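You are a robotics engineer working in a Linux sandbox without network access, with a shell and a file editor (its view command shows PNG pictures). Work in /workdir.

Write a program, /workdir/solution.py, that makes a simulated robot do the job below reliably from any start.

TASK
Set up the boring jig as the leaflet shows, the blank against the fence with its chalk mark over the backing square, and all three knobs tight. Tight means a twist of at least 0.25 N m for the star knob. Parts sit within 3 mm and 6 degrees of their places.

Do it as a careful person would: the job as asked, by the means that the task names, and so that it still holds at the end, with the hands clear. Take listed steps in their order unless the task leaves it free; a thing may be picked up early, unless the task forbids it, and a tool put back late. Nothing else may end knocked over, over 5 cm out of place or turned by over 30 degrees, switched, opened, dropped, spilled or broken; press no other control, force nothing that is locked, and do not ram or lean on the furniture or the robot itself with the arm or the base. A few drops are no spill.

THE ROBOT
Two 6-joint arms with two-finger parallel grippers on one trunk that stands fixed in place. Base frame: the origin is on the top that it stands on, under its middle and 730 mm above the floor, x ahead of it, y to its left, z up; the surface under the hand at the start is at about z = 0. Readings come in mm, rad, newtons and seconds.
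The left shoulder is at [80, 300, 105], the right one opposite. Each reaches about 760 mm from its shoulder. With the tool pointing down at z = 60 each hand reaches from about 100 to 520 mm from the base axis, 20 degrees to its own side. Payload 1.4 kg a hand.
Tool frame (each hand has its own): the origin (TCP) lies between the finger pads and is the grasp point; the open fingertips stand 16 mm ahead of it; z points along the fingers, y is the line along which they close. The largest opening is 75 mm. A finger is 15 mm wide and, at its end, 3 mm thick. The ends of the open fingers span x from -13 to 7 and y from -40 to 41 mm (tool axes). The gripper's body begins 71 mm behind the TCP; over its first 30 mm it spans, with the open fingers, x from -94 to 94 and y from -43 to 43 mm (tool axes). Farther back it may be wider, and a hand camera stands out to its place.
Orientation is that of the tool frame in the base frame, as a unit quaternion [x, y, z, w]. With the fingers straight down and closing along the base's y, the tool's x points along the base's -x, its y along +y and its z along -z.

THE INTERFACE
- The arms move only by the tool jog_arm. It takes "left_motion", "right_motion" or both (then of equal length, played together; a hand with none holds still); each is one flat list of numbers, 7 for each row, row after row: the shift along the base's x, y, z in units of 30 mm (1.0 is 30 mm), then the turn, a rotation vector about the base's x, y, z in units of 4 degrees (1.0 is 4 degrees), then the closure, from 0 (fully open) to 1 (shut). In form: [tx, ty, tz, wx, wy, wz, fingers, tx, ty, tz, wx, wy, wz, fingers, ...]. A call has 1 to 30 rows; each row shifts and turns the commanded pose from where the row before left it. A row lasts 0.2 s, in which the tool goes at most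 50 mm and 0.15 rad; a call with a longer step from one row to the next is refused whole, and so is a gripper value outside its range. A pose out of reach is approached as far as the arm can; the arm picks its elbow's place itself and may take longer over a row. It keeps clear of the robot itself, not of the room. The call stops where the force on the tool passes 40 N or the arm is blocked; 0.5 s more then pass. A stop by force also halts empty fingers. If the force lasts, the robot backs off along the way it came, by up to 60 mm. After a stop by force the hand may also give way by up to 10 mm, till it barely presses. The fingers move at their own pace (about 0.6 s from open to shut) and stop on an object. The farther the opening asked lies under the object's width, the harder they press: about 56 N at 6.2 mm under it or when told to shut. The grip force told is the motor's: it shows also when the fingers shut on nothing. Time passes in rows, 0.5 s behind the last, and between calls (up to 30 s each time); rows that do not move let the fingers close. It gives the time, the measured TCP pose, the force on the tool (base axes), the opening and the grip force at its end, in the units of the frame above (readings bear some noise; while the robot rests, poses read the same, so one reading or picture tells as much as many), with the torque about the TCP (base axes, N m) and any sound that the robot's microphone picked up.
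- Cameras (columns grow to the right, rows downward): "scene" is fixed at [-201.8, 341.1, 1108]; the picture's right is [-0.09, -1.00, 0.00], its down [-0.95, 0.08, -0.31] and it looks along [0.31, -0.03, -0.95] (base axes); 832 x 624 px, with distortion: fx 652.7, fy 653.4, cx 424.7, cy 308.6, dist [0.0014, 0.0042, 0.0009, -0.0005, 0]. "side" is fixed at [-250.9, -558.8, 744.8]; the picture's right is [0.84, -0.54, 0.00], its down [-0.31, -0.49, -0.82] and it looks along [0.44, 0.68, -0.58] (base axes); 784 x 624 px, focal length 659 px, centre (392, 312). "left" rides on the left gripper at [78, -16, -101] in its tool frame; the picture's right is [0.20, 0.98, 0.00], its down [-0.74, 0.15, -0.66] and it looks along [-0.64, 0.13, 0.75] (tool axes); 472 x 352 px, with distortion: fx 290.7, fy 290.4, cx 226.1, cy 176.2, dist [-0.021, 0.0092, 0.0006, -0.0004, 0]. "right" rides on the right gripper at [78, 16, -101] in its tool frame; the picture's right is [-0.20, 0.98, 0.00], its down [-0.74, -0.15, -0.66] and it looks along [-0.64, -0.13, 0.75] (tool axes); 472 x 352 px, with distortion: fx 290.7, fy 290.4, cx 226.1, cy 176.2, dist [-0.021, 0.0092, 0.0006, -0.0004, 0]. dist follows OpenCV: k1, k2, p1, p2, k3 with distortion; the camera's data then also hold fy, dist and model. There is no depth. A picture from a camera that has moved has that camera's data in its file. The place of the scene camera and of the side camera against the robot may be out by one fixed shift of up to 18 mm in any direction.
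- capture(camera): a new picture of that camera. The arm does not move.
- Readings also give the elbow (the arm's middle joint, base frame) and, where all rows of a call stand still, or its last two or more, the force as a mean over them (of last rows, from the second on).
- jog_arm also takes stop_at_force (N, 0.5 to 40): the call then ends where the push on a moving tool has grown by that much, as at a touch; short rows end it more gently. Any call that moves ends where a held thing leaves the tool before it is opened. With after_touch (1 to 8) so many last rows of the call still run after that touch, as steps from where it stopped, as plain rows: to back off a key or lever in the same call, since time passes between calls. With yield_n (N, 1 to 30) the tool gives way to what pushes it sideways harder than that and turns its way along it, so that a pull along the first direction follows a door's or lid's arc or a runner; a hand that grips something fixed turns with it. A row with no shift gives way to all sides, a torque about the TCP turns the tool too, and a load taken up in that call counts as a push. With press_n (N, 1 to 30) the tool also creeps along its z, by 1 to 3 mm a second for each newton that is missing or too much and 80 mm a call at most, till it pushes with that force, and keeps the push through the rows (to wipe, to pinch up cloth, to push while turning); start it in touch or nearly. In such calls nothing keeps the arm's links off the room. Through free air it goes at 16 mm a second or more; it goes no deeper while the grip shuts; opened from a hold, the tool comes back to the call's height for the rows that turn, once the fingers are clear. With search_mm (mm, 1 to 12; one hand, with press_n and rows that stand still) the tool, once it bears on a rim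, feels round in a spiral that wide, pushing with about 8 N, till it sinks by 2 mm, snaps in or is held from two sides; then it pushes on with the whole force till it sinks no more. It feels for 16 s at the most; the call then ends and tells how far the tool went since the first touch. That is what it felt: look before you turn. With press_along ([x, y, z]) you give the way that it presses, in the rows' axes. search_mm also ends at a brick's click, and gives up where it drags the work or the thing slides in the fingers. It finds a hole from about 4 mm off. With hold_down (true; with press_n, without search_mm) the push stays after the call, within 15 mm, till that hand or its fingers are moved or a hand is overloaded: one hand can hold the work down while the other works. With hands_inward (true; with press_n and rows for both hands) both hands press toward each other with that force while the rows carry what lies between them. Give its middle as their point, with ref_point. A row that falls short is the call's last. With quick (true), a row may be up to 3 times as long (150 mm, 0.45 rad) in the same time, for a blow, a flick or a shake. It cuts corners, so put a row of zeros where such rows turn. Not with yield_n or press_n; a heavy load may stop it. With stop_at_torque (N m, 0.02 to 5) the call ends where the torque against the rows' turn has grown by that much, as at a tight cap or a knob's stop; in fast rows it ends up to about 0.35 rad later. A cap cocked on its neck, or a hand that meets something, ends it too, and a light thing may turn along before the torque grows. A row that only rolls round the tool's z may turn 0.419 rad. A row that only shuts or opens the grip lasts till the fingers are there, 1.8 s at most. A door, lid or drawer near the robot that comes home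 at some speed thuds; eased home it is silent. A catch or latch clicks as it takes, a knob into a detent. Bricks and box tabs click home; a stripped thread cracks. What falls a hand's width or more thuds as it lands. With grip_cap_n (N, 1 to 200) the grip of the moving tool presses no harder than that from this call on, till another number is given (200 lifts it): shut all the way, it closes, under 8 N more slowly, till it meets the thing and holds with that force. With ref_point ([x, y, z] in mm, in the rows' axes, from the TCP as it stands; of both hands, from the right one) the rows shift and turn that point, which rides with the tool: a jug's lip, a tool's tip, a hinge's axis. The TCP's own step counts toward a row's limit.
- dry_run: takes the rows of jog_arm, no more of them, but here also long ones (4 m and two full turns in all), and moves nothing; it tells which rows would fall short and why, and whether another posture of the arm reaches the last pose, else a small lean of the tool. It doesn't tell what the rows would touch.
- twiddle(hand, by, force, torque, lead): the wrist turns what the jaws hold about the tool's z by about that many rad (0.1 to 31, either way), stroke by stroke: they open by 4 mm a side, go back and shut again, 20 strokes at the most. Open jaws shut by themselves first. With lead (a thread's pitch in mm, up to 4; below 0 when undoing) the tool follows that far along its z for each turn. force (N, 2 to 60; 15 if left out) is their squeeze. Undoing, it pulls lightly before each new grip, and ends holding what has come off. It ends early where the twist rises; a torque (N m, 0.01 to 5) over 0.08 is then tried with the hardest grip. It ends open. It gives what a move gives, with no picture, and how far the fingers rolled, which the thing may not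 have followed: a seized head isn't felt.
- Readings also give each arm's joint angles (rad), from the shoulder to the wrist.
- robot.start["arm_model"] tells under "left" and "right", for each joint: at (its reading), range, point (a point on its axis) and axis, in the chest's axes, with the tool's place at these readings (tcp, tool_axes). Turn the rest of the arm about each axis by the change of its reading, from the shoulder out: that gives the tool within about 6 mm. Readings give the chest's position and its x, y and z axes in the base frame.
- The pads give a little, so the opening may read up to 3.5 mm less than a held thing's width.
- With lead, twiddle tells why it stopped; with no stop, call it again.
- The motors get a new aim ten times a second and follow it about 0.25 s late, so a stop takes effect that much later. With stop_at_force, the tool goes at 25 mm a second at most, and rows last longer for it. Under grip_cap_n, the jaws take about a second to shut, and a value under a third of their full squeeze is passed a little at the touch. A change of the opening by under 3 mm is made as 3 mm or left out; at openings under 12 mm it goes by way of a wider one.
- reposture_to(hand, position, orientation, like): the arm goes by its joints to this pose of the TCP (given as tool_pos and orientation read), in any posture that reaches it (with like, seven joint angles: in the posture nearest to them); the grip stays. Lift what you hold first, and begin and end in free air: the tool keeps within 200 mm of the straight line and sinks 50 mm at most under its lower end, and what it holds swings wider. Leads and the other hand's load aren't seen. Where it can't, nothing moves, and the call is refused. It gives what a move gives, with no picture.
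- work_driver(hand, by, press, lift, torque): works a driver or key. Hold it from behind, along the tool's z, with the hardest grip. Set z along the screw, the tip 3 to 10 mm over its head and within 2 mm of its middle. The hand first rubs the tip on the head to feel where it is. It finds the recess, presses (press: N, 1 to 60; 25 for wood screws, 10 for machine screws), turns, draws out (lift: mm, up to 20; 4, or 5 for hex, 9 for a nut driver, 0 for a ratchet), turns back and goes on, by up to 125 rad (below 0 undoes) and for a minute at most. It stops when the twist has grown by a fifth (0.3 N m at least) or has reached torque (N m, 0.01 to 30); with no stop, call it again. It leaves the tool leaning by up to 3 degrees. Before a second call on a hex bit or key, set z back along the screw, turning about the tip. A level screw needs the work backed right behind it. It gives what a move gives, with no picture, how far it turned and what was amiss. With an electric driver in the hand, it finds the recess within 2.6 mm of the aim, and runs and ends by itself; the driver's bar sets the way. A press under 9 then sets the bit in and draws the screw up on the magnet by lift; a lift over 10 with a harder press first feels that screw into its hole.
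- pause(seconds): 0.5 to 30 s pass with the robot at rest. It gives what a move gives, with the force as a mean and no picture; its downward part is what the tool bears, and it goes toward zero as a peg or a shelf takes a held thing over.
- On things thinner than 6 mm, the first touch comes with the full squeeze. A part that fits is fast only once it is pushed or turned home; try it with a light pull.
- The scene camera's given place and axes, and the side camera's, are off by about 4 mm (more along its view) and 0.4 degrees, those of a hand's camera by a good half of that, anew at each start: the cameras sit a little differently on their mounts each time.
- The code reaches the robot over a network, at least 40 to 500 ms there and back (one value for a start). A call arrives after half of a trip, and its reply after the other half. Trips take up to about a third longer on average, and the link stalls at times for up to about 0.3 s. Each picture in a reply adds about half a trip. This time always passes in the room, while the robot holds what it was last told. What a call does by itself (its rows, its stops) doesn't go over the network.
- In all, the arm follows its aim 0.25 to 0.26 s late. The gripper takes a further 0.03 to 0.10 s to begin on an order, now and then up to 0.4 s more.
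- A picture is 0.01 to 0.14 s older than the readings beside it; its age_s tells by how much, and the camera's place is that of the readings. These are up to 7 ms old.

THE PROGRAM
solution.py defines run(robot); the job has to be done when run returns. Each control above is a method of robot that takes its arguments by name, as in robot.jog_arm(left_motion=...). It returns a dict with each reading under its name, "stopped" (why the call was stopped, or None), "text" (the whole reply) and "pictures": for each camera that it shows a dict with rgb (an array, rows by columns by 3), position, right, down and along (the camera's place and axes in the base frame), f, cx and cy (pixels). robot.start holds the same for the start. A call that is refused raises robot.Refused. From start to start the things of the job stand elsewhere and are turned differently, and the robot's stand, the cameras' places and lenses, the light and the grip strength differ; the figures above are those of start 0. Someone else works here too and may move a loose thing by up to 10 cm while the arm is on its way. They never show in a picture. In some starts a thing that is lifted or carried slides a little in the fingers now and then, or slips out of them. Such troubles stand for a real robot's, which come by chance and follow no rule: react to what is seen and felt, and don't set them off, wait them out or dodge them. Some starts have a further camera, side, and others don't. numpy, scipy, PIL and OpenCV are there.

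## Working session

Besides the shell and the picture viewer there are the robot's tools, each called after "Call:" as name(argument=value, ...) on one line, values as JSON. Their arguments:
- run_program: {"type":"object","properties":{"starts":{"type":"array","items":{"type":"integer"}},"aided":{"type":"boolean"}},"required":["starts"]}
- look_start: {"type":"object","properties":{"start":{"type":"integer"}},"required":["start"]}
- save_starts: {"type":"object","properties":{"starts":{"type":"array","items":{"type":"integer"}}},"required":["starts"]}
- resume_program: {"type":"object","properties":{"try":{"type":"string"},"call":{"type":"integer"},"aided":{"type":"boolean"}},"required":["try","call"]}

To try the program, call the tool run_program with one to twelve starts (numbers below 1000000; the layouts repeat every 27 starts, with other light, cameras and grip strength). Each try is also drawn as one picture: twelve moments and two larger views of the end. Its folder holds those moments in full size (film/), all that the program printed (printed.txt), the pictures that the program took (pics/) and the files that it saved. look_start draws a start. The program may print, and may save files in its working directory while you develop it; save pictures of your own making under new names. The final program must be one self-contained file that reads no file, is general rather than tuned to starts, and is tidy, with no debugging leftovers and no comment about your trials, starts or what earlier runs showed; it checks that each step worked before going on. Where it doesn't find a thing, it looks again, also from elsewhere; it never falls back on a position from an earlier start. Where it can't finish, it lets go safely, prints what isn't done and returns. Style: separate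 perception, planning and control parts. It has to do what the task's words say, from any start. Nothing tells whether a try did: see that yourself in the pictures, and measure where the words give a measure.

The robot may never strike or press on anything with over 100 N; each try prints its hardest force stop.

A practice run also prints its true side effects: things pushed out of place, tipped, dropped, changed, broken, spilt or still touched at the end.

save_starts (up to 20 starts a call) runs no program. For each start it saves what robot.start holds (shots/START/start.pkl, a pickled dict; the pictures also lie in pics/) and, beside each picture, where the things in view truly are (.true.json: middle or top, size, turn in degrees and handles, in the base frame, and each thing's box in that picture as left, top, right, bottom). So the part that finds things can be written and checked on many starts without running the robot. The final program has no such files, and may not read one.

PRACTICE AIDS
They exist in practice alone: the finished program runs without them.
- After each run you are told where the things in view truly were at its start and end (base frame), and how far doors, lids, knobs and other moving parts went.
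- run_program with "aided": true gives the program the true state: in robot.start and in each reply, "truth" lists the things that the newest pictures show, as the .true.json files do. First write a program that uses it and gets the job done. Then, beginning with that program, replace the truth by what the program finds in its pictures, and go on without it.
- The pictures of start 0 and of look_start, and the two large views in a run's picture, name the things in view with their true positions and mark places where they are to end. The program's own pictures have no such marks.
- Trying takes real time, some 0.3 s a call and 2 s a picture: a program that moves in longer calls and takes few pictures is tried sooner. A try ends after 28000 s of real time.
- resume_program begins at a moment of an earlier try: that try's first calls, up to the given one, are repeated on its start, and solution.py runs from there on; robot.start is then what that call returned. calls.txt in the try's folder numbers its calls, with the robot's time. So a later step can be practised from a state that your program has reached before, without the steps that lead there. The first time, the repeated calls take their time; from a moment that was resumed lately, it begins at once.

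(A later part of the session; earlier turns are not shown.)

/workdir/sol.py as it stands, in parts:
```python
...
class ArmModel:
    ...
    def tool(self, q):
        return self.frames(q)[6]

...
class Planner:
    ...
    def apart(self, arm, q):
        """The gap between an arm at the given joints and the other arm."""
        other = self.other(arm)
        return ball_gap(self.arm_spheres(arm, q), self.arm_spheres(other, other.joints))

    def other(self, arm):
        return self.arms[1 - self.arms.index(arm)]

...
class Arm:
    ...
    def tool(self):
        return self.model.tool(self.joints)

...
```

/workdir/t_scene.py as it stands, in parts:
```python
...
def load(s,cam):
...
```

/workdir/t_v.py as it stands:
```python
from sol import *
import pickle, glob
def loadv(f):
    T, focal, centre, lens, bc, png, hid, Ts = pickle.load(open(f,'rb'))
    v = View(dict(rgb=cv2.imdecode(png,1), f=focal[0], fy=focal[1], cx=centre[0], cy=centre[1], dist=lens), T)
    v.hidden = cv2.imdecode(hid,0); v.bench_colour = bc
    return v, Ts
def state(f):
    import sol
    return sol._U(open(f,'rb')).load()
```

```bash
cd /workdir && cat > t_p3.py <<'E'
from t_v import *
np.set_printoptions(precision=3)
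rows=[]
for f in glob.glob('runs/02[45]_*/state_*.pkl'):
    d=state(f)
    for a in d['hands'].arms:
        rows.append((f[5:],a.side[0],a.joints,a.aim_joints,a.trim, a.load.kind.name if a.load else ''))
seen=set()
for j,sg in ((3,-1),(2,1),(5,1),(5,-1)):
    print('joint',j,sg); n=0
    for r in sorted(rows,key=lambda r:sg*r[3][j]):
        k=(j,sg,r[0][:12],r[1],round(r[3][j],2))
        if k in seen: continue
        seen.add(k); n+=1
        print(' ',r[0][:-4],r[1],r[2],(r[3]-r[2]),r[5])
        if n>(16 if j in (2,3) else 5): break
E
python3 t_p3.py
```

```text
joint 3 -1
  025_start179/state_0166 l [ 1.012  0.702  0.915  1.516  1.562 -1.824] [-0.004  0.014 -0.026  0.013 -0.003  0.001] 
  025_start171/state_0464 r [ 1.159  0.508  1.54   1.532  1.726 -0.36 ] [-0.012  0.    -0.01  -0.014  0.037 -0.002] 
  025_start188/state_0451 l [ 1.016 -0.044  2.248  1.518  1.878 -0.445] [ 0.006 -0.002 -0.001 -0.001  0.001 -0.007] 
  025_start183/state_0286 l [0.718 0.589 1.051 1.504 1.548 0.469] [ 0.003  0.004 -0.013  0.009  0.    -0.003] 
  025_start167/state_0287 l [ 1.185  0.745  0.817  1.473  1.536 -1.909] [-0.001  0.005 -0.01   0.041 -0.002 -0.002] 
  024_start148/state_0401 r [-0.873 -0.149  1.588  1.512  1.571 -0.016] [-0.005 -0.     0.001 -0.001 -0.001  0.016] 
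  024_start145/state_0620 l [-0.173 -0.148  1.588  1.504  1.576 -0.002] [-0.     0.006 -0.003  0.005 -0.005 -0.007] 
  025_start171/state_0442 l [-0.177 -0.141  1.584  1.511  1.576 -0.003] [ 0.004  0.002  0.002 -0.002 -0.005 -0.003] 
  024_start155/state_0432 r [-0.877 -0.136  1.587  1.51   1.569 -0.002] [ 0.005 -0.007  0.005 -0.004 -0.002  0.004] 
  024_start148/state_0389 l [-0.174 -0.152  1.601  1.503  1.57   0.002] [-0.001  0.005 -0.008  0.004 -0.002 -0.012] 
  024_start142/state_0280 l [-0.769  0.605  1.017  1.506  1.573 -0.065] [-0.     0.003 -0.003  0.    -0.001 -0.013] 
  024_start136/state_0343 r [-0.873 -0.157  1.592  1.501  1.571  0.003] [-0.003 -0.001 -0.009  0.005 -0.003 -0.006] 
  025_start184/state_0546 r [ 1.237  0.698  0.918  1.51   1.534 -1.909] [ 0.001 -0.007  0.001 -0.004  0.002  0.002] clamp bar
  024_start153/state_0516 l [-0.878 -0.134  1.58   1.506  1.566 -0.003] [ 0.008 -0.005  0.008 -0.001  0.004 -0.012] 
  024_start136/state_0596 l [-0.176 -0.148  1.594  1.5    1.568 -0.003] [ 0.005 -0.     0.003  0.005  0.002 -0.012] 
  024_start148/state_0576 l [-0.178 -0.154  1.6    1.499  1.569 -0.003] [ 0.003  0.003 -0.009  0.006 -0.001 -0.004] 
  024_start148/state_0591 r [-0.868 -0.155  1.606  1.497  1.567  0.003] [-0.004 -0.002 -0.006  0.007  0.002  0.021] 
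joint 2 1
  024_start155/state_0416 r [1.268 1.034 0.452 1.454 1.609 0.22 ] [-0.001  0.012 -0.04   0.02  -0.004  0.002] blank
  024_start136/state_0331 l [0.89  1.039 0.402 1.417 1.234 1.916] [ 0.001 -0.025  0.04   0.08   0.    -0.001] 
  024_start148/state_0202 l [ 1.203  0.99   0.51   1.508  1.918 -2.007] [-0.    -0.007  0.011 -0.004  0.001  0.   ] 
  024_start153/state_0516 r [1.254 1.004 0.55  1.213 1.618 0.166] [-0.    -0.003 -0.011  0.001  0.002  0.001] blank
  024_start148/state_0187 l [ 1.212  0.982  0.563  1.475  1.932 -1.998] [ 0.    -0.006 -0.002 -0.001  0.002  0.002] washer
  025_start170/state_0149 l [ 1.241  0.943  0.599  1.409  1.95  -1.939] [ 0.     0.018 -0.034  0.022  0.001 -0.003] 
  025_start171/state_0180 l [ 1.237  0.943  0.608  1.412  1.951 -2.011] [-0.004  0.006 -0.016  0.011 -0.001 -0.001] 
  025_start170/state_0134 l [ 1.243  0.958  0.61   1.404  1.948 -1.943] [ 0.002  0.004 -0.015  0.008  0.003  0.002] washer
  025_start171/state_0166 l [ 1.242  0.955  0.6    1.415  1.96  -2.005] [-0.004 -0.006  0.009 -0.002 -0.006 -0.002] washer
  024_start145/state_0208 l [ 1.261  0.92   0.638  1.366  1.957 -1.943] [-0.001 -0.007  0.004  0.     0.003  0.005] 
  024_start145/state_0195 l [ 1.261  0.911  0.66   1.349  1.958 -1.943] [ 0.002 -0.002  0.008 -0.004  0.005  0.006] washer
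  024_start153/state_0087 r [ 1.067  0.906  0.745  1.152  1.323 -0.476] [-0.     0.011 -0.037  0.019  0.001 -0.002] backing square
  024_start136/state_0318 l [0.862 0.901 0.702 1.324 1.14  1.902] [ 0.001 -0.     0.009 -0.009 -0.001  0.   ] washer
  024_start153/state_0111 r [ 1.064  0.88   0.784  1.117  1.318 -0.48 ] [ 0.003  0.004 -0.01   0.     0.003  0.002] backing square
  024_start153/state_0144 r [ 1.063  0.885  0.778  1.111  1.307 -0.475] [ 0.001 -0.003 -0.002 -0.005  0.005 -0.002] backing square
  025_start177/state_0504 r [ 1.36   0.836  0.786  1.432  1.957 -1.777] [-0.002  0.006  0.     0.001  0.006 -0.001] 
  025_start177/state_0490 r [ 1.367  0.836  0.811  1.425  1.958 -1.772] [-0.003 -0.003 -0.009  0.002  0.008 -0.002] clamp bar
joint 5 1
  025_start171/state_0180 l [ 1.237  0.943  0.608  1.412  1.951 -2.011] [-0.004  0.006 -0.016  0.011 -0.001 -0.001] 
  024_start148/state_0202 l [ 1.203  0.99   0.51   1.508  1.918 -2.007] [-0.    -0.007  0.011 -0.004  0.001  0.   ] 
  025_start171/state_0424 l [ 1.237  0.75   0.974  1.333  1.756 -1.995] [ 0.002  0.013 -0.018  0.012  0.    -0.007] 
  024_start148/state_0187 l [ 1.212  0.982  0.563  1.475  1.932 -1.998] [ 0.    -0.006 -0.002 -0.001  0.002  0.002] washer
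  025_start170/state_0149 l [ 1.241  0.943  0.599  1.409  1.95  -1.939] [ 0.     0.018 -0.034  0.022  0.001 -0.003] 
  024_start145/state_0208 l [ 1.261  0.92   0.638  1.366  1.957 -1.943] [-0.001 -0.007  0.004  0.     0.003  0.005] 
joint 5 -1
  024_start146/state_0148 l [-0.641 -0.188  2.     1.292  1.589  1.922] [ 0.004  0.004  0.004 -0.005 -0.002  0.007] star knob
  024_start136/state_0331 l [0.89  1.039 0.402 1.417 1.234 1.916] [ 0.001 -0.025  0.04   0.08   0.    -0.001] 
  024_start136/state_0318 l [0.862 0.901 0.702 1.324 1.14  1.902] [ 0.001 -0.     0.009 -0.009 -0.001  0.   ] washer
  025_start188/state_0236 l [ 0.309 -0.123  1.972  1.325  1.574  1.908] [ 0.002 -0.002 -0.003 -0.002  0.001 -0.009] star knob
  025_start181/state_0144 l [0.562 0.233 1.631 1.281 1.595 1.892] [ 0.004 -0.001 -0.005  0.002  0.002  0.   ] 
  025_start177/state_0159 l [-0.195 -0.007  1.871  1.34   1.569  1.868] [ 0.005 -0.009  0.011 -0.008  0.002  0.012] star knob
```

```bash
cd /workdir && cat > t_p4.py <<'E'
from t_v import *
np.set_printoptions(precision=3)
rows=[]
for f in glob.glob('runs/02[345]_*/state_*.pkl'):
    try: d=state(f)
    except Exception: continue
    h=d['hands']; a=d['plan'].arm if 'plan' in d else None
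    if a: rows.append((h.planner.apart(a,a.joints),f[5:-4],a.side[0],(a.aim-a.read_pose)[:3,3].round(1),h.planner.other(a).tool[:3,3].round(),a.load.kind.name))
for r in sorted(rows,key=lambda r:r[0])[:25]: print('%.0f'%r[0],*r[1:])
E
python3 t_p4.py; grep 'travel' runs/025_start178/log.txt | head -32 | cut -c1-60 | paste - - 
```

```text
1/17     travel 12 [-0.15 -1.32  1.78]	3/21     travel 7 [ 0.38 -0.96 -0.11]
5/25     travel 12 [ 0.38 -0.94  0.21]	7/29     travel 8 [-0.21 -0.29  1.18]
9/32     travel 8 [ 0.05  0.23 -0.57]	11/38     travel 16 [-0.77 -0.14 -0.1 ]
14/46     travel 27 [-1.35 -0.48 -0.93]	16/50     travel 7 [ 0.28 -0.77 -0.39]
19/59     travel 34 [ 0.22 -0.96 -0.21]	21/70     travel 15 [ 0.61 -0.92  0.07]
22/74     travel 12 [ 0.03  0.37 -0.61]	26/101     travel 27 [ 0.42 -1.87 -0.39]
28/108     travel 18 [ 1.68 -0.48  0.97]	36/124     travel 16 [ 1.22 -0.3  -0.93]
63/172     travel 12 [ 1.32 -1.03 -0.56]	65/177     travel 11 [ 1.25 -1.49 -1.03]
73/192     travel 7 [ 2.39 -1.59  4.39]	91/229     travel 16 [ 1.24 -1.42  0.74]
93/234     travel 7 [ 0.38 -1.68  1.56]	100/246     travel 8 [ 1.55 -1.19  0.19]
115/271     travel 14 [ 1.1  -1.73  0.64]	117/278     travel 16 [ 1.47 -1.81  0.36]
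125/294     travel 16 [ 1.39 -1.05  1.8 ]	150/339     travel 1 [ 0.91 -2.44  0.85]
187/405     travel 1 [-0.02 -3.81 -0.25]	216/458     travel 1 [-0.31 -2.97  1.15]
256/529     travel 7 [-3.64 -0.6  -3.53]	259/540     travel 35 [-3.49 -0.54 -5.07]
261/544     travel 6 [-4.4  -0.68 -2.62]	263/548     travel 10 [-2.78 -1.27 -5.93]
265/555     travel 21 [-5.45 -2.07 -4.61]	270/564     travel 17 [-3.94 -0.2  -5.87]Traceback (most recent call last):
  File "/workdir/t_p4.py", line 8, in <module>
    if a: rows.append((h.planner.apart(a,a.joints),f[5:-4],a.side[0],(a.aim-a.read_pose)[:3,3].round(1),h.planner.other(a).tool[:3,3].round(),a.load.kind.name))
                       ~~~~~~~~~~~~~~~^^^^^^^^^^^^
  File "/workdir/sol.py", line 1530, in apart
    return ball_gap(self.arm_spheres(arm, q), self.arm_spheres(other, other.joints))
                    ~~~~~~~~~~~~~~~~^^^^^^^^
  File "/workdir/sol.py", line 1540, in arm_spheres
    frames = arm.model.frames(q)
  File "/workdir/sol.py", line 935, in frames
    frames = [self.foot @ frame for frame in link_frames(q + self.bend(q), self.sign)]
              ^^^^^^^^^
AttributeError: 'ArmModel' object has no attribute 'foot'
```

```bash
cd /workdir && wc -l src/*.py
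```

```text
    15 src/0_head.py
   148 src/1_geometry.py
   108 src/2_robot.py
   197 src/3_things.py
   182 src/4_vision.py
   199 src/5_search.py
   111 src/6_calibration.py
   343 src/7_eyes.py
   570 src/8_planning.py
   213 src/9_arm.py
   482 src/A_skills.py
   165 src/B_job.py
  2733 total
```

```bash
cd /workdir && cat src/8_planning.py
```

```text
# ======================================================================================
# Planning
# ======================================================================================

def offset(x=0., y=0., z=0., yaw=0.):
    """A nudge by so many mm and degrees."""
    return np.array([0, 0, yaw * DEG, x, y, z])


@dataclass(eq=False)
class Step:
    """One part to fit.

    seat: its pose in the base's frame. touch: how far above the seat it can first touch.
    stops: the offsets from the seat to which it may be lowered, the best first.
    onward: offsets from that stop through which it is then led before it is let go.
    leeway: how far above its seat it may be let go.
    ground: what the fingers must clear there.
    """
    kind: Kind
    seat: np.ndarray
    touch: float
    where: str = ""
    stops: tuple = (offset(),)
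    onward: tuple = ()
    leeway: float = 2.
    ground: list = field(default_factory=lambda: BASE.shape.solids)

    @property
    def name(self):
        return f"{self.where} {self.kind.name}".strip()


THREAD_LENGTH, THREAD_PITCH = 5.4, 1.25
LOOK_RISE = 13  # how far above its first touch a held part is looked at
RELEASE = 6  # how much wider than a part the fingers open to let it go
PUSH_GAP, PUSH_RISE = 5, 45  # how far behind a thing the fingers come down to push it, and from how high
KNOB_OPENING = 56  # at which the fingers can go round a knob


def leaflet_steps():
    """The parts in the leaflet's order.

    The blank comes down askew, clear of the pins, and is swung in between them to a finger's width from the fence.
    """
    def pair(kind, places, z, touch, **details):
        return [Step(kind, pose(at=(*place, z)), touch, where, **details) for place, where in zip(places, ("left", "right"))]

    thread = dict(stops=(offset(z=THREAD_LENGTH),), onward=(offset(yaw=-45), offset(yaw=-90)))
    return [Step(SQUARE, pose(at=(*POCKET, -6)), 12, ground=FINGER_NOTCHES + BASE.shape.solids[1:]),
            Step(FENCE, pose(at=(0, FENCE_STUDS[0][1], 15)), 40),
            *pair(WASHER, FENCE_STUDS, 31.5, 10, stops=(offset(z=3),), leeway=8.3),
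            *pair(KNOB, FENCE_STUDS, 45, 7, **thread),
            *pair(PIN, INNER_HOLES, 2, 16, stops=(offset(), offset(z=7)), leeway=10.5),
            Step(HEEL, pose(at=(*HEEL_POCKET, 9)), 4),
            Step(BLANK, pose(at=(5, 10.4, 11)), 22, stops=(offset(-0.5, -21.3, 1.5, 12),), leeway=4.5,
                 onward=(offset(3.5, 1.9, 0, -1), offset(1.9, 5.4, 0, -6), offset(0.5, 9.3, 0, -12),
                         offset(0.5, 9.3, -2.5, -12))),
            Step(BAR, pose(rot_z(np.pi / 2), (*CLAMP_STUD, 29)), 21),
            Step(KNOB, pose(at=(*CLAMP_STUD, 48)), 7, "clamp", **thread)]


def alike_poses(kind, T):
    """The poses in which a thing looks as it does at T."""
    count = kind.folds or 24
    flips = [np.eye(3)] if kind in (KNOB, PIN, BLANK) else [np.eye(3), rot_x(np.pi)]
    return [T @ pose(rot_z(2 * np.pi * k / count) @ flip) for flip in flips for k in range(count)]


def nearest_alike(kind, T, other):
    """Of the poses that look like T, the one that is turned the least against another."""
    T = max(alike_poses(kind, T), key=lambda option: np.trace(option[:3, :3].T @ other[:3, :3]))
    return T if kind.folds else pose(aligning(other[:3, 2], T[:3, 2]) @ other[:3, :3], T[:3, 3])


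def tidied(kind, T):
    """The same placement, named so that the thing's z points up and a round thing's y lies level."""
    if kind not in (KNOB, PIN, BLANK) and T[2, 2] < -0.5:
        T = T @ pose(rot_x(np.pi))
    if not kind.folds:
        T = T @ pose(rot_z(np.arctan2(T[2, 1], T[2, 0]) if abs(T[2, 2]) < 0.95 else -yaw_of(T)))
    return T


@dataclass(eq=False)
class Grasp:
    """The tool's pose in a thing's frame, the width it closes on and how much it is disliked."""
    T: np.ndarray
    width: float
    pitch: float
    cost: float


def make_grasps(widths, tips, pitches=(0, 12, -12, 24, -24, 35, -35, 45, -43), liked=0, shifts=(0,)):
    """Grasps from above: widths by yaw, the fingertips' heights in the thing, and leans toward the camera."""
    corners = np.array([(7, 0, 16.4), (-5.6, 0, 16.4)])
    grasps = []
    for (yaw, width), (rank, tip), pitch, shift in itertools.product(widths.items(), enumerate(tips), pitches, shifts):
        R = rot_z(yaw * DEG) @ TOOL_DOWN @ rot_y(-pitch * DEG)
        height = tip - ((corners - PINCH) @ R[2]).min()
        at = rot_z(yaw * DEG) @ (shift, 0, height) - R @ PINCH
        grasps.append(Grasp(pose(R, at), width, pitch, abs(pitch - liked) / 20 + rank + ((shift - shifts[0]) / 16) ** 2))
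    return grasps


def side_grasps(widths, height):
    """Grasps from the side and from below, at a height on the axis of a thing that may have fallen over."""
    turns = [(rot_z(yaw * DEG) @ TOOL_DOWN @ rot_y(-pitch * DEG), width, pitch)
             for yaw, width in widths.items() for pitch in range(60, 301, 15)]
    return [Grasp(pose(R, UP * height - R @ PINCH), width, pitch, 2.5) for R, width, pitch in turns]


def face_grasps(width):
    """Grasps of a knob that stands on edge, by its top and the end of its hub."""
    turns = [rot_z(spin * DEG) @ rot_x(np.pi / 2) @ rot_z(flip) for spin in range(0, 360, 15) for flip in (0, np.pi)]
    return [Grasp(pose(R, R @ (0, 0, -15)), width, 90, 3.5) for R in turns]


def all_round(width, step=15):
    return dict.fromkeys(range(0, 360, step), width)


PINCH = np.array([-1, 0, 10.])  # the point between the pads that a grasp brings to the thing's middle
KNOB_WIDTHS = {yaw: 38 if yaw % 60 == 0 else 42 for yaw in range(0, 360, 30)}
GRASPS = {
    SQUARE: make_grasps(all_round(50, 90), (-3,), shifts=(-2, 15, -15)),
    FENCE: make_grasps(all_round(40, 180), (-8,), (0, 8, 16, 24, -12, 35, -24), liked=16, shifts=(8, 25, -15, 50, -40)),
    WASHER: make_grasps(all_round(24), (-5, -2.2)),
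    KNOB: make_grasps(KNOB_WIDTHS, (0.5, 4)) + side_grasps(KNOB_WIDTHS, 5) + face_grasps(24),
    PIN: make_grasps(all_round(20), (2, 6)) + side_grasps(all_round(20), 7),
    HEEL: make_grasps({0: 24, 90: 36, 180: 24, 270: 36}, (-4,)),
    BLANK: make_grasps(all_round(46, 180), (-4,), shifts=(0, -15, 15, -45, 45)),
    BAR: make_grasps(all_round(28, 180), (-4,), shifts=(0, -15, 15, -35, 35)),
}


@dataclass
class Plan:
    """How one arm takes a thing to its stop, a pose in the base's frame at or near the step's seat."""
    arm: object
    grasp: Grasp
    opening: float
    step: Step
    stop: np.ndarray
    cost: float
    origin: np.ndarray

    @property
    def depth(self):
        """How far the thing sinks from its first touch to the stop."""
        return self.step.touch - self.stop[2, 3] + self.step.seat[2, 3]


@dataclass
class Push:
    """A push with shut fingers: the tool's pose just behind the thing, and how the thing is to shift."""
    arm: object
    start: np.ndarray
    shift: np.ndarray


def from_above(tool, steepest=56):
    """Whether the tool leans by less than so many degrees and closes about level."""
    return tool[2, 2] < -np.cos(steepest * DEG) and abs(tool[2, 1]) < 0.35


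def pick_rise(thing, tool):
    """How far above its grasp the hand waits and looks."""
    top = apply(thing.T, thing.kind.shape.corners)[:, 2].max()
    return max(top + 14 - apply(tool, (0, 0, 16.4))[2], 26)


def ball_gap(a, b):
    return (np.linalg.norm(a[:, None, :3] - b[:, :3], axis=2) - a[:, 3:] - b[:, 3]).min()


class Planner:
    """Chooses grasps, viewpoints and free paths."""

    def __init__(self, arms, world):
        self.arms, self.world = arms, world
        self.random = np.random.default_rng(0)
        self.shunned = []  # tool poses at which something went wrong

    def obstacles(self, *left_out):
        return self.world.solids(*left_out) + self.world.walls + STAND

    def clearance(self, arm, q, opening, solids, load=None, floor=0., other_arm=True):
        """The room left round an arm at the given joints; load is a set of points in the tool frame."""
        frames = arm.model.frames(q)
        spheres = arm_balls(frames, arm.sign)
        upper = len(LINK_BALLS[arm.sign][1])
        hand = [finger_points(opening)] + ([] if load is None else [load])
        hand = np.vstack([np.c_[points, np.zeros(len(points))] for points in hand]
                         + [np.c_[PALM_POINTS, np.full(len(PALM_POINTS), 5)]])
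        hand[:, :3] = apply(frames[6], hand[:, :3])
        body = np.vstack([hand, spheres[upper:] + (0, 0, 0, 4)])
        points, radii = body[:, :3], body[:, 3]
        room = min((points[:, 2] - radii).min() - floor, 40)
        low, high = (points - radii[:, None]).min(0), (points + radii[:, None]).max(0)
        for solid in solids:
            if max((solid.low - high).max(), (low - solid.high).max()) < room:
                room = min(room, (solid.gap(points) - radii).min())
        ends = np.vstack([hand[::7], spheres[-len(LINK_BALLS[arm.sign][6]):]])
        room = min(room, ball_gap(ends, spheres[:upper]))
        return min(room, self.apart(arm, q) - 10) if other_arm else room

    def apart(self, arm, q):
        """The gap between an arm at the given joints and the other arm."""
        other = self.other(arm)
        return ball_gap(self.arm_spheres(arm, q), self.arm_spheres(other, other.joints))

    def other(self, arm):
        return self.arms[1 - self.arms.index(arm)]

    def nearest_arm(self, thing):
        return min(self.arms, key=lambda arm: distance(arm.tool, thing.T) + (0 if arm.model.calibrated else 1000))

    @staticmethod
    def arm_spheres(arm, q):
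        frames = arm.model.frames(q)
        hand = np.vstack([balls((-45, 0, -80), (-25, 0, -60), 80), balls((0, 0, -10), (0, 0, -10), 50)])
        return np.vstack([arm_balls(frames, arm.sign), np.c_[apply(frames[6], hand[:, :3]), hand[:, 3]]])

    # ---- paths

    def lifted(self, arm, q, height, load):
        """Joints that bring the lowest point of the hand and its load up to a height, leaning out if need be."""
        tool = arm.model.tool(q)
        points = np.vstack([finger_points(FULL_OPENING)[::5]] + ([] if load is None else [load]))
        if apply(tool, points)[:, 2].min() >= height:
            return q
        across = np.cross(unit(np.r_[tool[:2, 3] - shoulder(arm.sign)[:2], 0]), UP)
        for lean, back in ((0, 0), (6, 0), (12, 0), (20, 0), (20, 30), (30, 60)):
            T = nudged(tool, np.r_[across * lean * DEG, back * np.cross(across, UP)])
            result = arm.model.joints_for(shifted(T, UP * (height - apply(T, points)[:, 2].min())))
            if result is not None:
                return result
        return None

    def route(self, arm, goal, opening, load=None, left_out=(), other_arm=True):
        """Joint waypoints of a free path from where the arm is to the goal, as low as may be, or None."""
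        solids = self.obstacles(*left_out) + GUARDED
        margin = 12 if arm.model.calibrated else 30

        def room(q):
            return self.clearance(arm, q, opening, solids, load, other_arm=other_arm)

        def free(path):
            for a, b in zip(path, path[1:]):
                count = int(np.abs((b - a) * (500, 450, 330, 240, 170, 130)).sum() / 18) + 1
                need = min(margin, room(a) - 1.5, room(b) - 1.5)
                if any(room(a + (b - a) * k / count) < need for k in range(1, count)):
                    return False
            return all(room(q) > min(margin, room(path[0]), room(path[-1])) - 1.5 for q in path[1:-1])

        start = arm.joints
        if distance(arm.tool, arm.model.tool(goal)) < 50 and free([start, goal]):
            return [goal]
        ends = []
        for height in (50, 72, 100, 125, 160)[0 if arm.model.calibrated else 2:]:
            a, b = self.lifted(arm, start, height, load), self.lifted(arm, goal, height, load)
            if a is not None and b is not None and free([start, a]) and free([b, goal]):
                ends.append((a, b))
                if free([a, b]):
                    return [a, b, goal]
        for attempt in range(120 if ends else 0):
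            a, b = ends[-1 - attempt % min(len(ends), 2)]
            via = np.array([0, 0.05, 1.35, 1.45, np.pi / 2, 0]) + self.random.normal(size=6) * min(attempt / 60, 0.4)
            shares = self.random.random(2) if attempt else (0.5, 0.5)
            via[[0, 5]] += (a + (b - a) * shares[0])[0], (a + (b - a) * shares[1])[5]
            via = np.clip(via, JOINT_LOW + 0.05, JOINT_HIGH - 0.05)
            first, last = np.r_[a[0], via[1:]], np.r_[b[0], via[1:]]
            for path in ([a, via, b], [a, first, last, b]):
                if min(room(q) for q in path[1:-1]) > margin and free(path):
                    return path + [goal]
        return None

    def parking(self, arm):
        """Joint poses in which an arm is drawn in and out of the way, the best first."""
        poses = [np.array([-swing * DEG, lift, elbow, 1.5, np.pi / 2, 0])
                 for swing in (50, 30, 10, -15, -40) for lift, elbow in ((-0.15, 1.6), (-0.5, 1.9))]
        solids = self.obstacles()
        return [q for q in poses if self.clearance(arm, q, FULL_OPENING, solids, arm.load_points, other_arm=False) > 35]

    def headroom(self, arm):
        """How far the hand has to rise before its fingers can open fully."""
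        solids, openings = self.obstacles(), np.linspace(arm.opening, FULL_OPENING, 4)
        for rise in range(0, 72, 8):
            q = arm.model.joints_for(shifted(arm.tool, UP * rise))
            if q is None or all(self.clearance(arm, q, opening, solids, other_arm=False) > 5 for opening in openings):
                break
        return rise

    # ---- viewpoints

    def viewpoints(self, arm, point, ranges=(200, 250, 160), leans=(0, 18, -18, 35, -35), margin=15, left_out=()):
        """(cost, joints) from which the hand's camera has a point in plain view above the fingers."""
        mount = arm.model.mount
        sight = mount[:3, :3] @ unit(np.array([0, -0.3, 1]))
        solids = self.obstacles() + GUARDED
        blockers = [solid for solid in self.world.solids(*left_out) + STAND if solid.gap(point) > 0]
        out = unit(np.r_[point[:2] - shoulder(arm.sign)[:2], 0])
        options = []
        for yaw, lean, length in itertools.product(np.arange(0, 360, 30) * DEG, leans, ranges):
            R = turn(np.cross(out, UP) * lean * DEG) @ rot_z(yaw) @ TOOL_DOWN
            T = pose(R, point - R @ (mount[:3, 3] + length * sight))
            q = arm.model.joints_for(T)
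            if q is not None and joint_room(q) > 0.03 and T[2, 3] > 55:
                slant = angle_between(R @ sight, -UP)
                options.append((abs(slant - 25 * DEG) * 2 + abs(length - ranges[0]) / 60 + abs(q[5]) * 0.25
                                + 0.15 * np.abs(q - arm.joints).sum(), q))
        for cost, q in sorted(options, key=lambda option: option[0]):
            eye = apply(arm.model.tool(q), mount[:3, 3])
            if (not any(solid.hides(eye, point[None], 1)[0] for solid in blockers)
                    and self.clearance(arm, q, FULL_OPENING, solids, other_arm=False) > margin):
< truncated lines 317-322 >
...0), (70, 0))
                   for option in self.viewpoints(arm, apply(base.T, (*spot, 0)), (220, 280), (0, 15, -15, 30, 45), 36,
                                                 self.world.things) if option[0] < 3.4 and option[1][1] > -0.7]
        if not options:
            return []
        poses = np.array([q for _, q in sorted(options, key=lambda option: option[0])])
        scaled, chosen = poses * (2, 1.5, 1.5, 1.2, 2.5, 0.7), [0]
        while len(chosen) < min(count, len(poses)):
            chosen.append(np.linalg.norm(scaled[:, None] - scaled[chosen], axis=2).min(1).argmax())
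        order = chosen[:1]
        while len(order) < len(chosen):
            order.append(min(set(chosen) - set(order), key=lambda i: np.abs(poses[i] - poses[order[-1]]).sum()))
        return list(poses[order])

    # ---- grasps

    def stance(self, arm, tool, rise):
        """The joints at a pose and above it, and a cost for being near their limits; None if out of reach."""
        low = arm.model.joints_for(tool)
        high = None if low is None else arm.model.joints_for(shifted(tool, UP * rise))
        if high is None:
            return None
        room = min(joint_room(low), joint_room(high))
        return None if room < 0.03 else (low, high, 4 * max(0.2 - room, 0) + 1.5 * max(0.7 - low[2], 0))

    def dislike(self, tool):
        """The cost of a tool pose for leaning and for being like one at which something went wrong."""
        return 2 * (1 + tool[2, 2]) + 2 * sum(distance(tool, T) < 20 and np.trace(tool[:3, :3].T @ T[:3, :3]) > 2.75
                                              for T in self.shunned)

    def turning_range(self, arm, tool, centre):
        """The widest span of turns about the upright through a point that the tool can make, as (from, to)."""
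        solids = self.obstacles() + GUARDED

        def possible(angle):
            stance = self.stance(arm, swung(tool, centre, angle), 8)
            return stance is not None and self.clearance(arm, stance[0], KNOB_OPENING, solids, other_arm=False) > 3

        def limit(sign):
            return [0., *itertools.takewhile(possible, sign * np.arange(24) * 10 * DEG)][-1]

        return limit(-1), limit(1)

    def wrench(self, knob):
        """(arm, grasp, span of turns): the way to grip a knob on its stud that gives the longest strokes, or None."""
        options = []
        for arm, grasp in itertools.product(self.arms, GRASPS[KNOB]):
            tool = knob.T @ grasp.T
            stance = self.stance(arm, tool, 26) if grasp.width < 40 and grasp.cost < 1 else None
            if stance:
                cost = 3 * grasp.cost + self.dislike(tool) + (0 if arm.model.calibrated else 2)
                options.append((cost + stance[2] + 0.2 * abs(arm.sign * stance[0][5] + 1.6), cost, arm, grasp))
        best = (np.inf, None)
        for _, cost, arm, grasp in sorted(options, key=lambda option: option[0]):
            if cost < best[0] - 0.5:
                low, high = self.turning_range(arm, knob.T @ grasp.T, knob.T[:3, 3])
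                cost += 4 - (high - low + 0.02) // (60 * DEG)
                best = (cost, (arm, grasp, (low, high))) if high - low > 65 * DEG and cost < best[0] else best
        return best[1]

    def placing(self, arm, goal, step):
        """The joints at a goal and the cost of putting a thing there; None if that cannot be done."""
        upright = from_above(goal, 15 if step.kind is KNOB and step.touch else 56)
        stance = upright and self.stance(arm, goal, max(step.touch + LOOK_RISE, 20))
        if not stance:
            return None
        overhang = max(self.world.base.solids()[0].gap(np.r_[apply(goal, (-60, 0, 20))[:2], 20]) + 20, 0)
        cramped = max(20 - self.guard_room(arm, stance[0], FULL_OPENING / 2), 0)
        return stance[0], stance[2] + overhang / 50 + cramped / 10 + self.dislike(goal) + (0 if arm.model.calibrated else 3)

    def put_room(self, arm, grasp, step, stop, solids):
        """The room round the hand on its way down to a stop and onward from there; negative if out of reach."""
        stances = [self.stance(arm, self.world.base.T @ nudged(stop, nudge) @ grasp.T, step.touch + LOOK_RISE)
                   for nudge in (offset(), *step.onward)]
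        if not all(stances):
            return -1.
        opening = grasp.width + RELEASE
        room = min(self.clearance(arm, q, opening, solids, other_arm=False) for stance in stances for q in stance[:2])
        return room if room < 0.8 or self.guard_allows(arm, stances[0], opening) else -1.

    def transfer(self, thing, steps, suits=lambda plan: True):
        """The best plan to take a thing to a stop of one of the steps with a single grasp, or None."""
        if not steps:
            return None
        base, kind = self.world.base, thing.kind
        near = [solid.moved(pose(at=-UP * (2 if kind is WASHER else 0))) for solid in self.obstacles()]  # tips may graze
        far = self.obstacles(thing, base) + [solid.moved(base.T) for solid in steps[0].ground]
        stops = [(step, nudged(seat, nudge), min(rank, 1)) for step in steps for seat in alike_poses(kind, step.seat)
                 for rank, nudge in enumerate(step.stops)]
        targets = base.T @ np.array([stop for _, stop, _ in stops])
        options, placings = [], {}
        for arm, grasp in itertools.product(self.arms, GRASPS[kind]):
            tool = thing.T @ grasp.T
            pick = from_above(tool) and self.stance(arm, tool, pick_rise(thing, tool))
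            if not pick:
                continue
            cost, goals = grasp.cost + pick[2] + self.dislike(tool), targets @ grasp.T
            for i in np.flatnonzero((goals[:, 2, 2] < -0.5) & (np.abs(goals[:, 2, 1]) < 0.4)):
                (step, stop, rank), goal = stops[i], goals[i]
                key = (arm.sign, (np.round(goal[:3], 2) + 0).tobytes())
                if key not in placings:
                    placings[key] = self.placing(arm, goal, step)
                if placings[key]:
                    q, awkward = placings[key]
                    options.append((cost + awkward + rank + 0.1 * abs(pick[0][5] - q[5]), arm, grasp, pick, key, step, stop))
        best, rooms, allowed = None, {}, {}
        for cost, arm, grasp, pick, key, step, stop in sorted(options, key=lambda option: option[0]):
            if best and cost > best.cost - 0.2:
                break
            if (arm, grasp) not in rooms:
                rooms[arm, grasp] = self.pick_room(arm, grasp, pick, near)
            room, opening = rooms[arm, grasp]
            if room < 0.8:
                continue
            if key not in rooms:
                rooms[key] = self.put_room(arm, grasp, step, stop, far)
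            plan = Plan(arm, grasp, opening, step, stop, cost + max(6 - room, 0) / 2 + max(4 - rooms[key], 0) / 2, thing.T)
            if rooms[key] >= 0.8 and (best is None or plan.cost < best.cost) and suits(plan):
                if (arm, grasp) not in allowed:
                    allowed[arm, grasp] = self.guard_allows(arm, pick, opening)
                best = plan if allowed[arm, grasp] else best
        return best

    def way_back(self, plan):
        """A plan that lays the held thing down again: a small one on the base, else where it came from."""
        arm, base, thing = plan.arm, self.world.base.T, plan.arm.load
        origin = inverse(base) @ plan.origin
        options = [(np.inf, Step(thing.kind, origin, 0), origin)]
        for step in self.stopovers(thing) if thing.kind.shape.radius < 40 else ():
            for stop in alike_poses(thing.kind, nudged(step.seat, step.stops[0])):
                placing = self.placing(arm, base @ stop @ plan.grasp.T, step)
                if placing:
                    options.append((placing[1] + 0.3 * np.abs(placing[0] - arm.joints).sum(), step, stop))
        for cost, step, stop in sorted(options, key=lambda option: option[0]):
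            if cost == np.inf or self.put_room(arm, plan.grasp, step, stop, self.obstacles()) > 0.8:
                return replace(plan, step=step, stop=stop)

    def next_move(self, thing, step):
        """The plan that seats a thing, or else one that lays it where a better grasp can follow; None if neither."""
        direct = self.transfer(thing, [step])
        if direct and direct.cost < 7:
            return direct
        onward, start = {}, thing.T

        def leads_on(plan):
            if plan.step not in onward:
                thing.T = self.world.base.T @ plan.step.seat
                onward[plan.step] = self.transfer(thing, [step])
                if not onward[plan.step] and plan.step.seat[2, 2] < 0.99:
                    onward[plan.step] = self.transfer(thing, self.stopovers(thing))
                thing.T = start
            return onward[plan.step] is not None and (not direct or onward[plan.step].cost < direct.cost - 2)

        for R, height in thing.kind.rests:
            if R[2, 2] > start[2, 2] - 0.2:  # it never ends less upright than it is
                plan = self.transfer(thing, self.stopovers(thing, R, height), leads_on)
                if plan or direct:
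                    return plan or direct
        return None

    def pick_room(self, arm, grasp, stance, solids):
        """The room round the fingers at a grasp, with the opening that leaves the most."""
        return max((min(self.clearance(arm, q, opening, solids, floor=-3, other_arm=False) for q in stance[:2]), opening)
                   for opening in (grasp.width + 15, grasp.width + 9))

    def guard_room(self, arm, q, opening):
        return self.clearance(arm, q, opening, GUARDED + MAST, floor=-100, other_arm=False)

    def guard_allows(self, arm, stance, opening):
        """Whether the robot's own guard lets the hand come down to a stance."""
        low, high = stance[:2]
        room = self.guard_room(arm, low, opening)
        return room > 20 or (room > -12 and arm.may_reach(high, low, opening))

    def stopovers(self, thing, R=np.eye(3), height=None):
        """Steps that put a thing down on the free front of the base between two grasps, upright or in another rest."""
        kind, base, upright = thing.kind, self.world.base, R[2, 2] > 0.99
        others = [solid for solid in self.world.solids(thing, base) + base.solids()[1:] if solid.high[2] > BASE_HEIGHT + 3]
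        yaws = range(0, 360 // (kind.folds or 360) if upright else 360, 30)
        seats = [pose(rot_z(yaw * DEG) @ R, (*spot, height or kind.rests[0][1])) for spot in ((-85, -48), (103, -48))
                 for yaw in yaws]
        stops = [offset(z=5.5 if kind is WASHER else 0)]
        if kind is KNOB and upright and thing.T[2, 2] < 0.8:  # set down a little aslant, a knob rights itself
            stops += [np.r_[20 * DEG * way, 0, 0, 0, 2.7] for way in circle(1, sides=12)]
        return [Step(kind, seat, 0, stops=stops) for seat in seats
                if all(solid.gap(apply(base.T @ seat, kind.points)).min() > 6 for solid in others)]

    # ---- pushes

    def push(self, thing, shift, leans=(0,), asides=(0,)):
        """How shut fingers can push a thing by a level shift, or None."""
        toward, points = unit(shift), apply(thing.T, thing.kind.points)
        across, fingers = np.cross(UP, toward), finger_points(0)
        floor, top = points[:, 2].min(), points[:, 2].max()
        own, solids = thing.solids(), self.obstacles(thing)
        options = []
        for arm, yaw, lean, aside in itertools.product(self.arms, np.arange(0, 360, 15) * DEG, leans, asides):
            out = unit(np.r_[thing.T[:2, 3] - shoulder(arm.sign)[:2], 0])
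            R = turn(np.cross(out, UP) * lean * DEG) @ rot_z(np.arctan2(toward[1], toward[0]) + yaw) @ TOOL_DOWN
            tips = fingers @ R.T
            lift = floor + min(7.5, 0.35 * (top - floor)) - tips[:, 2].min()
            tips = tips[tips[:, 2] + lift < top]
            lead = tips[tips @ toward > (tips @ toward).max() - 0.5].mean(0)
            middle = np.r_[(thing.T[:3, 3] + aside * across - lead)[:2], lift]
            back = next(back for back in itertools.count(1.)
                        if min(solid.gap(tips + middle - back * toward).min() for solid in own) > 0)
            start = pose(R, middle - (back + PUSH_GAP) * toward)
            stances = [self.stance(arm, shifted(start, way), PUSH_RISE) for way in (0, shift + 12 * toward)]
            if all(stances) and (yaw - np.pi + 0.1) ** 2 > 0.5:  # the fingers' backs slope, so they would ride up
                cost = (stances[0][2] + abs(aside) / 10 + abs(lean) / 20 + abs(np.cos(yaw)) + self.dislike(start)
                        + (0 if arm.model.calibrated else 3))
                options.append((cost, Push(arm, start, shift), stances))
        best = (np.inf, None)
        for cost, push, stances in sorted(options, key=lambda option: option[0]):
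            if cost < best[0]:
                room = min(self.clearance(push.arm, q, 0, solids, floor=-10, other_arm=False)
                           for stance in stances for q in stance[:2])
                cost += max(7 - room, 0)
                if room > 3 and cost < best[0] and self.guard_allows(push.arm, stances[0], 0):
                    best = (cost, push)
        return best[1]

    def haul(self, thing):
        """A push that brings a thing which no grasp reaches out into the open, or None."""
        points = apply(thing.T, thing.kind.points)
        level = points[:, 2].min() + 2
        others = [solid for solid in self.world.solids(thing) if solid.high[2] > level + 2]
        tall = STAND + self.world.walls + [solid for solid in others if solid.high[2] > 120]

        def gap(solids, shift):
            return min(solid.gap(points + shift).min() for solid in solids)

        def ease_at(shift):
            reach = min(np.linalg.norm((thing.T[:3, 3] + shift - shoulder(arm.sign))[:2]) for arm in self.arms)
            return min(gap(tall, shift), 110) + min(gap(others, shift), 25) - max(reach - 400, 0) + min(reach - 200, 0)

        options = []
        for heading, length in itertools.product(range(0, 360, 30), (40, 70)):
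            shift = rot_z(yaw_of(thing.T) + heading * DEG) @ (length, 0, 0)
            ends = thing.T[:3, 3] + shift + np.array([(0, 0, 0), *raised(circle(15, sides=4), 0)])
            stays_up = all(abs(self.world.floors(end)[0] - self.world.floors(thing.T[:3, 3])[0]) < 1 for end in ends)
            need = min(gap(others + tall, 0), 10) - 1
            if stays_up and ends[0, 0] > 0 and all(gap(others + tall, shift * k / 5) > need for k in range(1, 6)):
                options.append((ease_at(shift) - ease_at(np.zeros(3)) - (8 if heading % 90 else 0), shift))
        for gain, shift in sorted(options, key=lambda option: -option[0]):
            push = self.push(thing, shift, (0, 15, -15, 30)) if gain > 8 else None
            if push:
                return push
        return None
```

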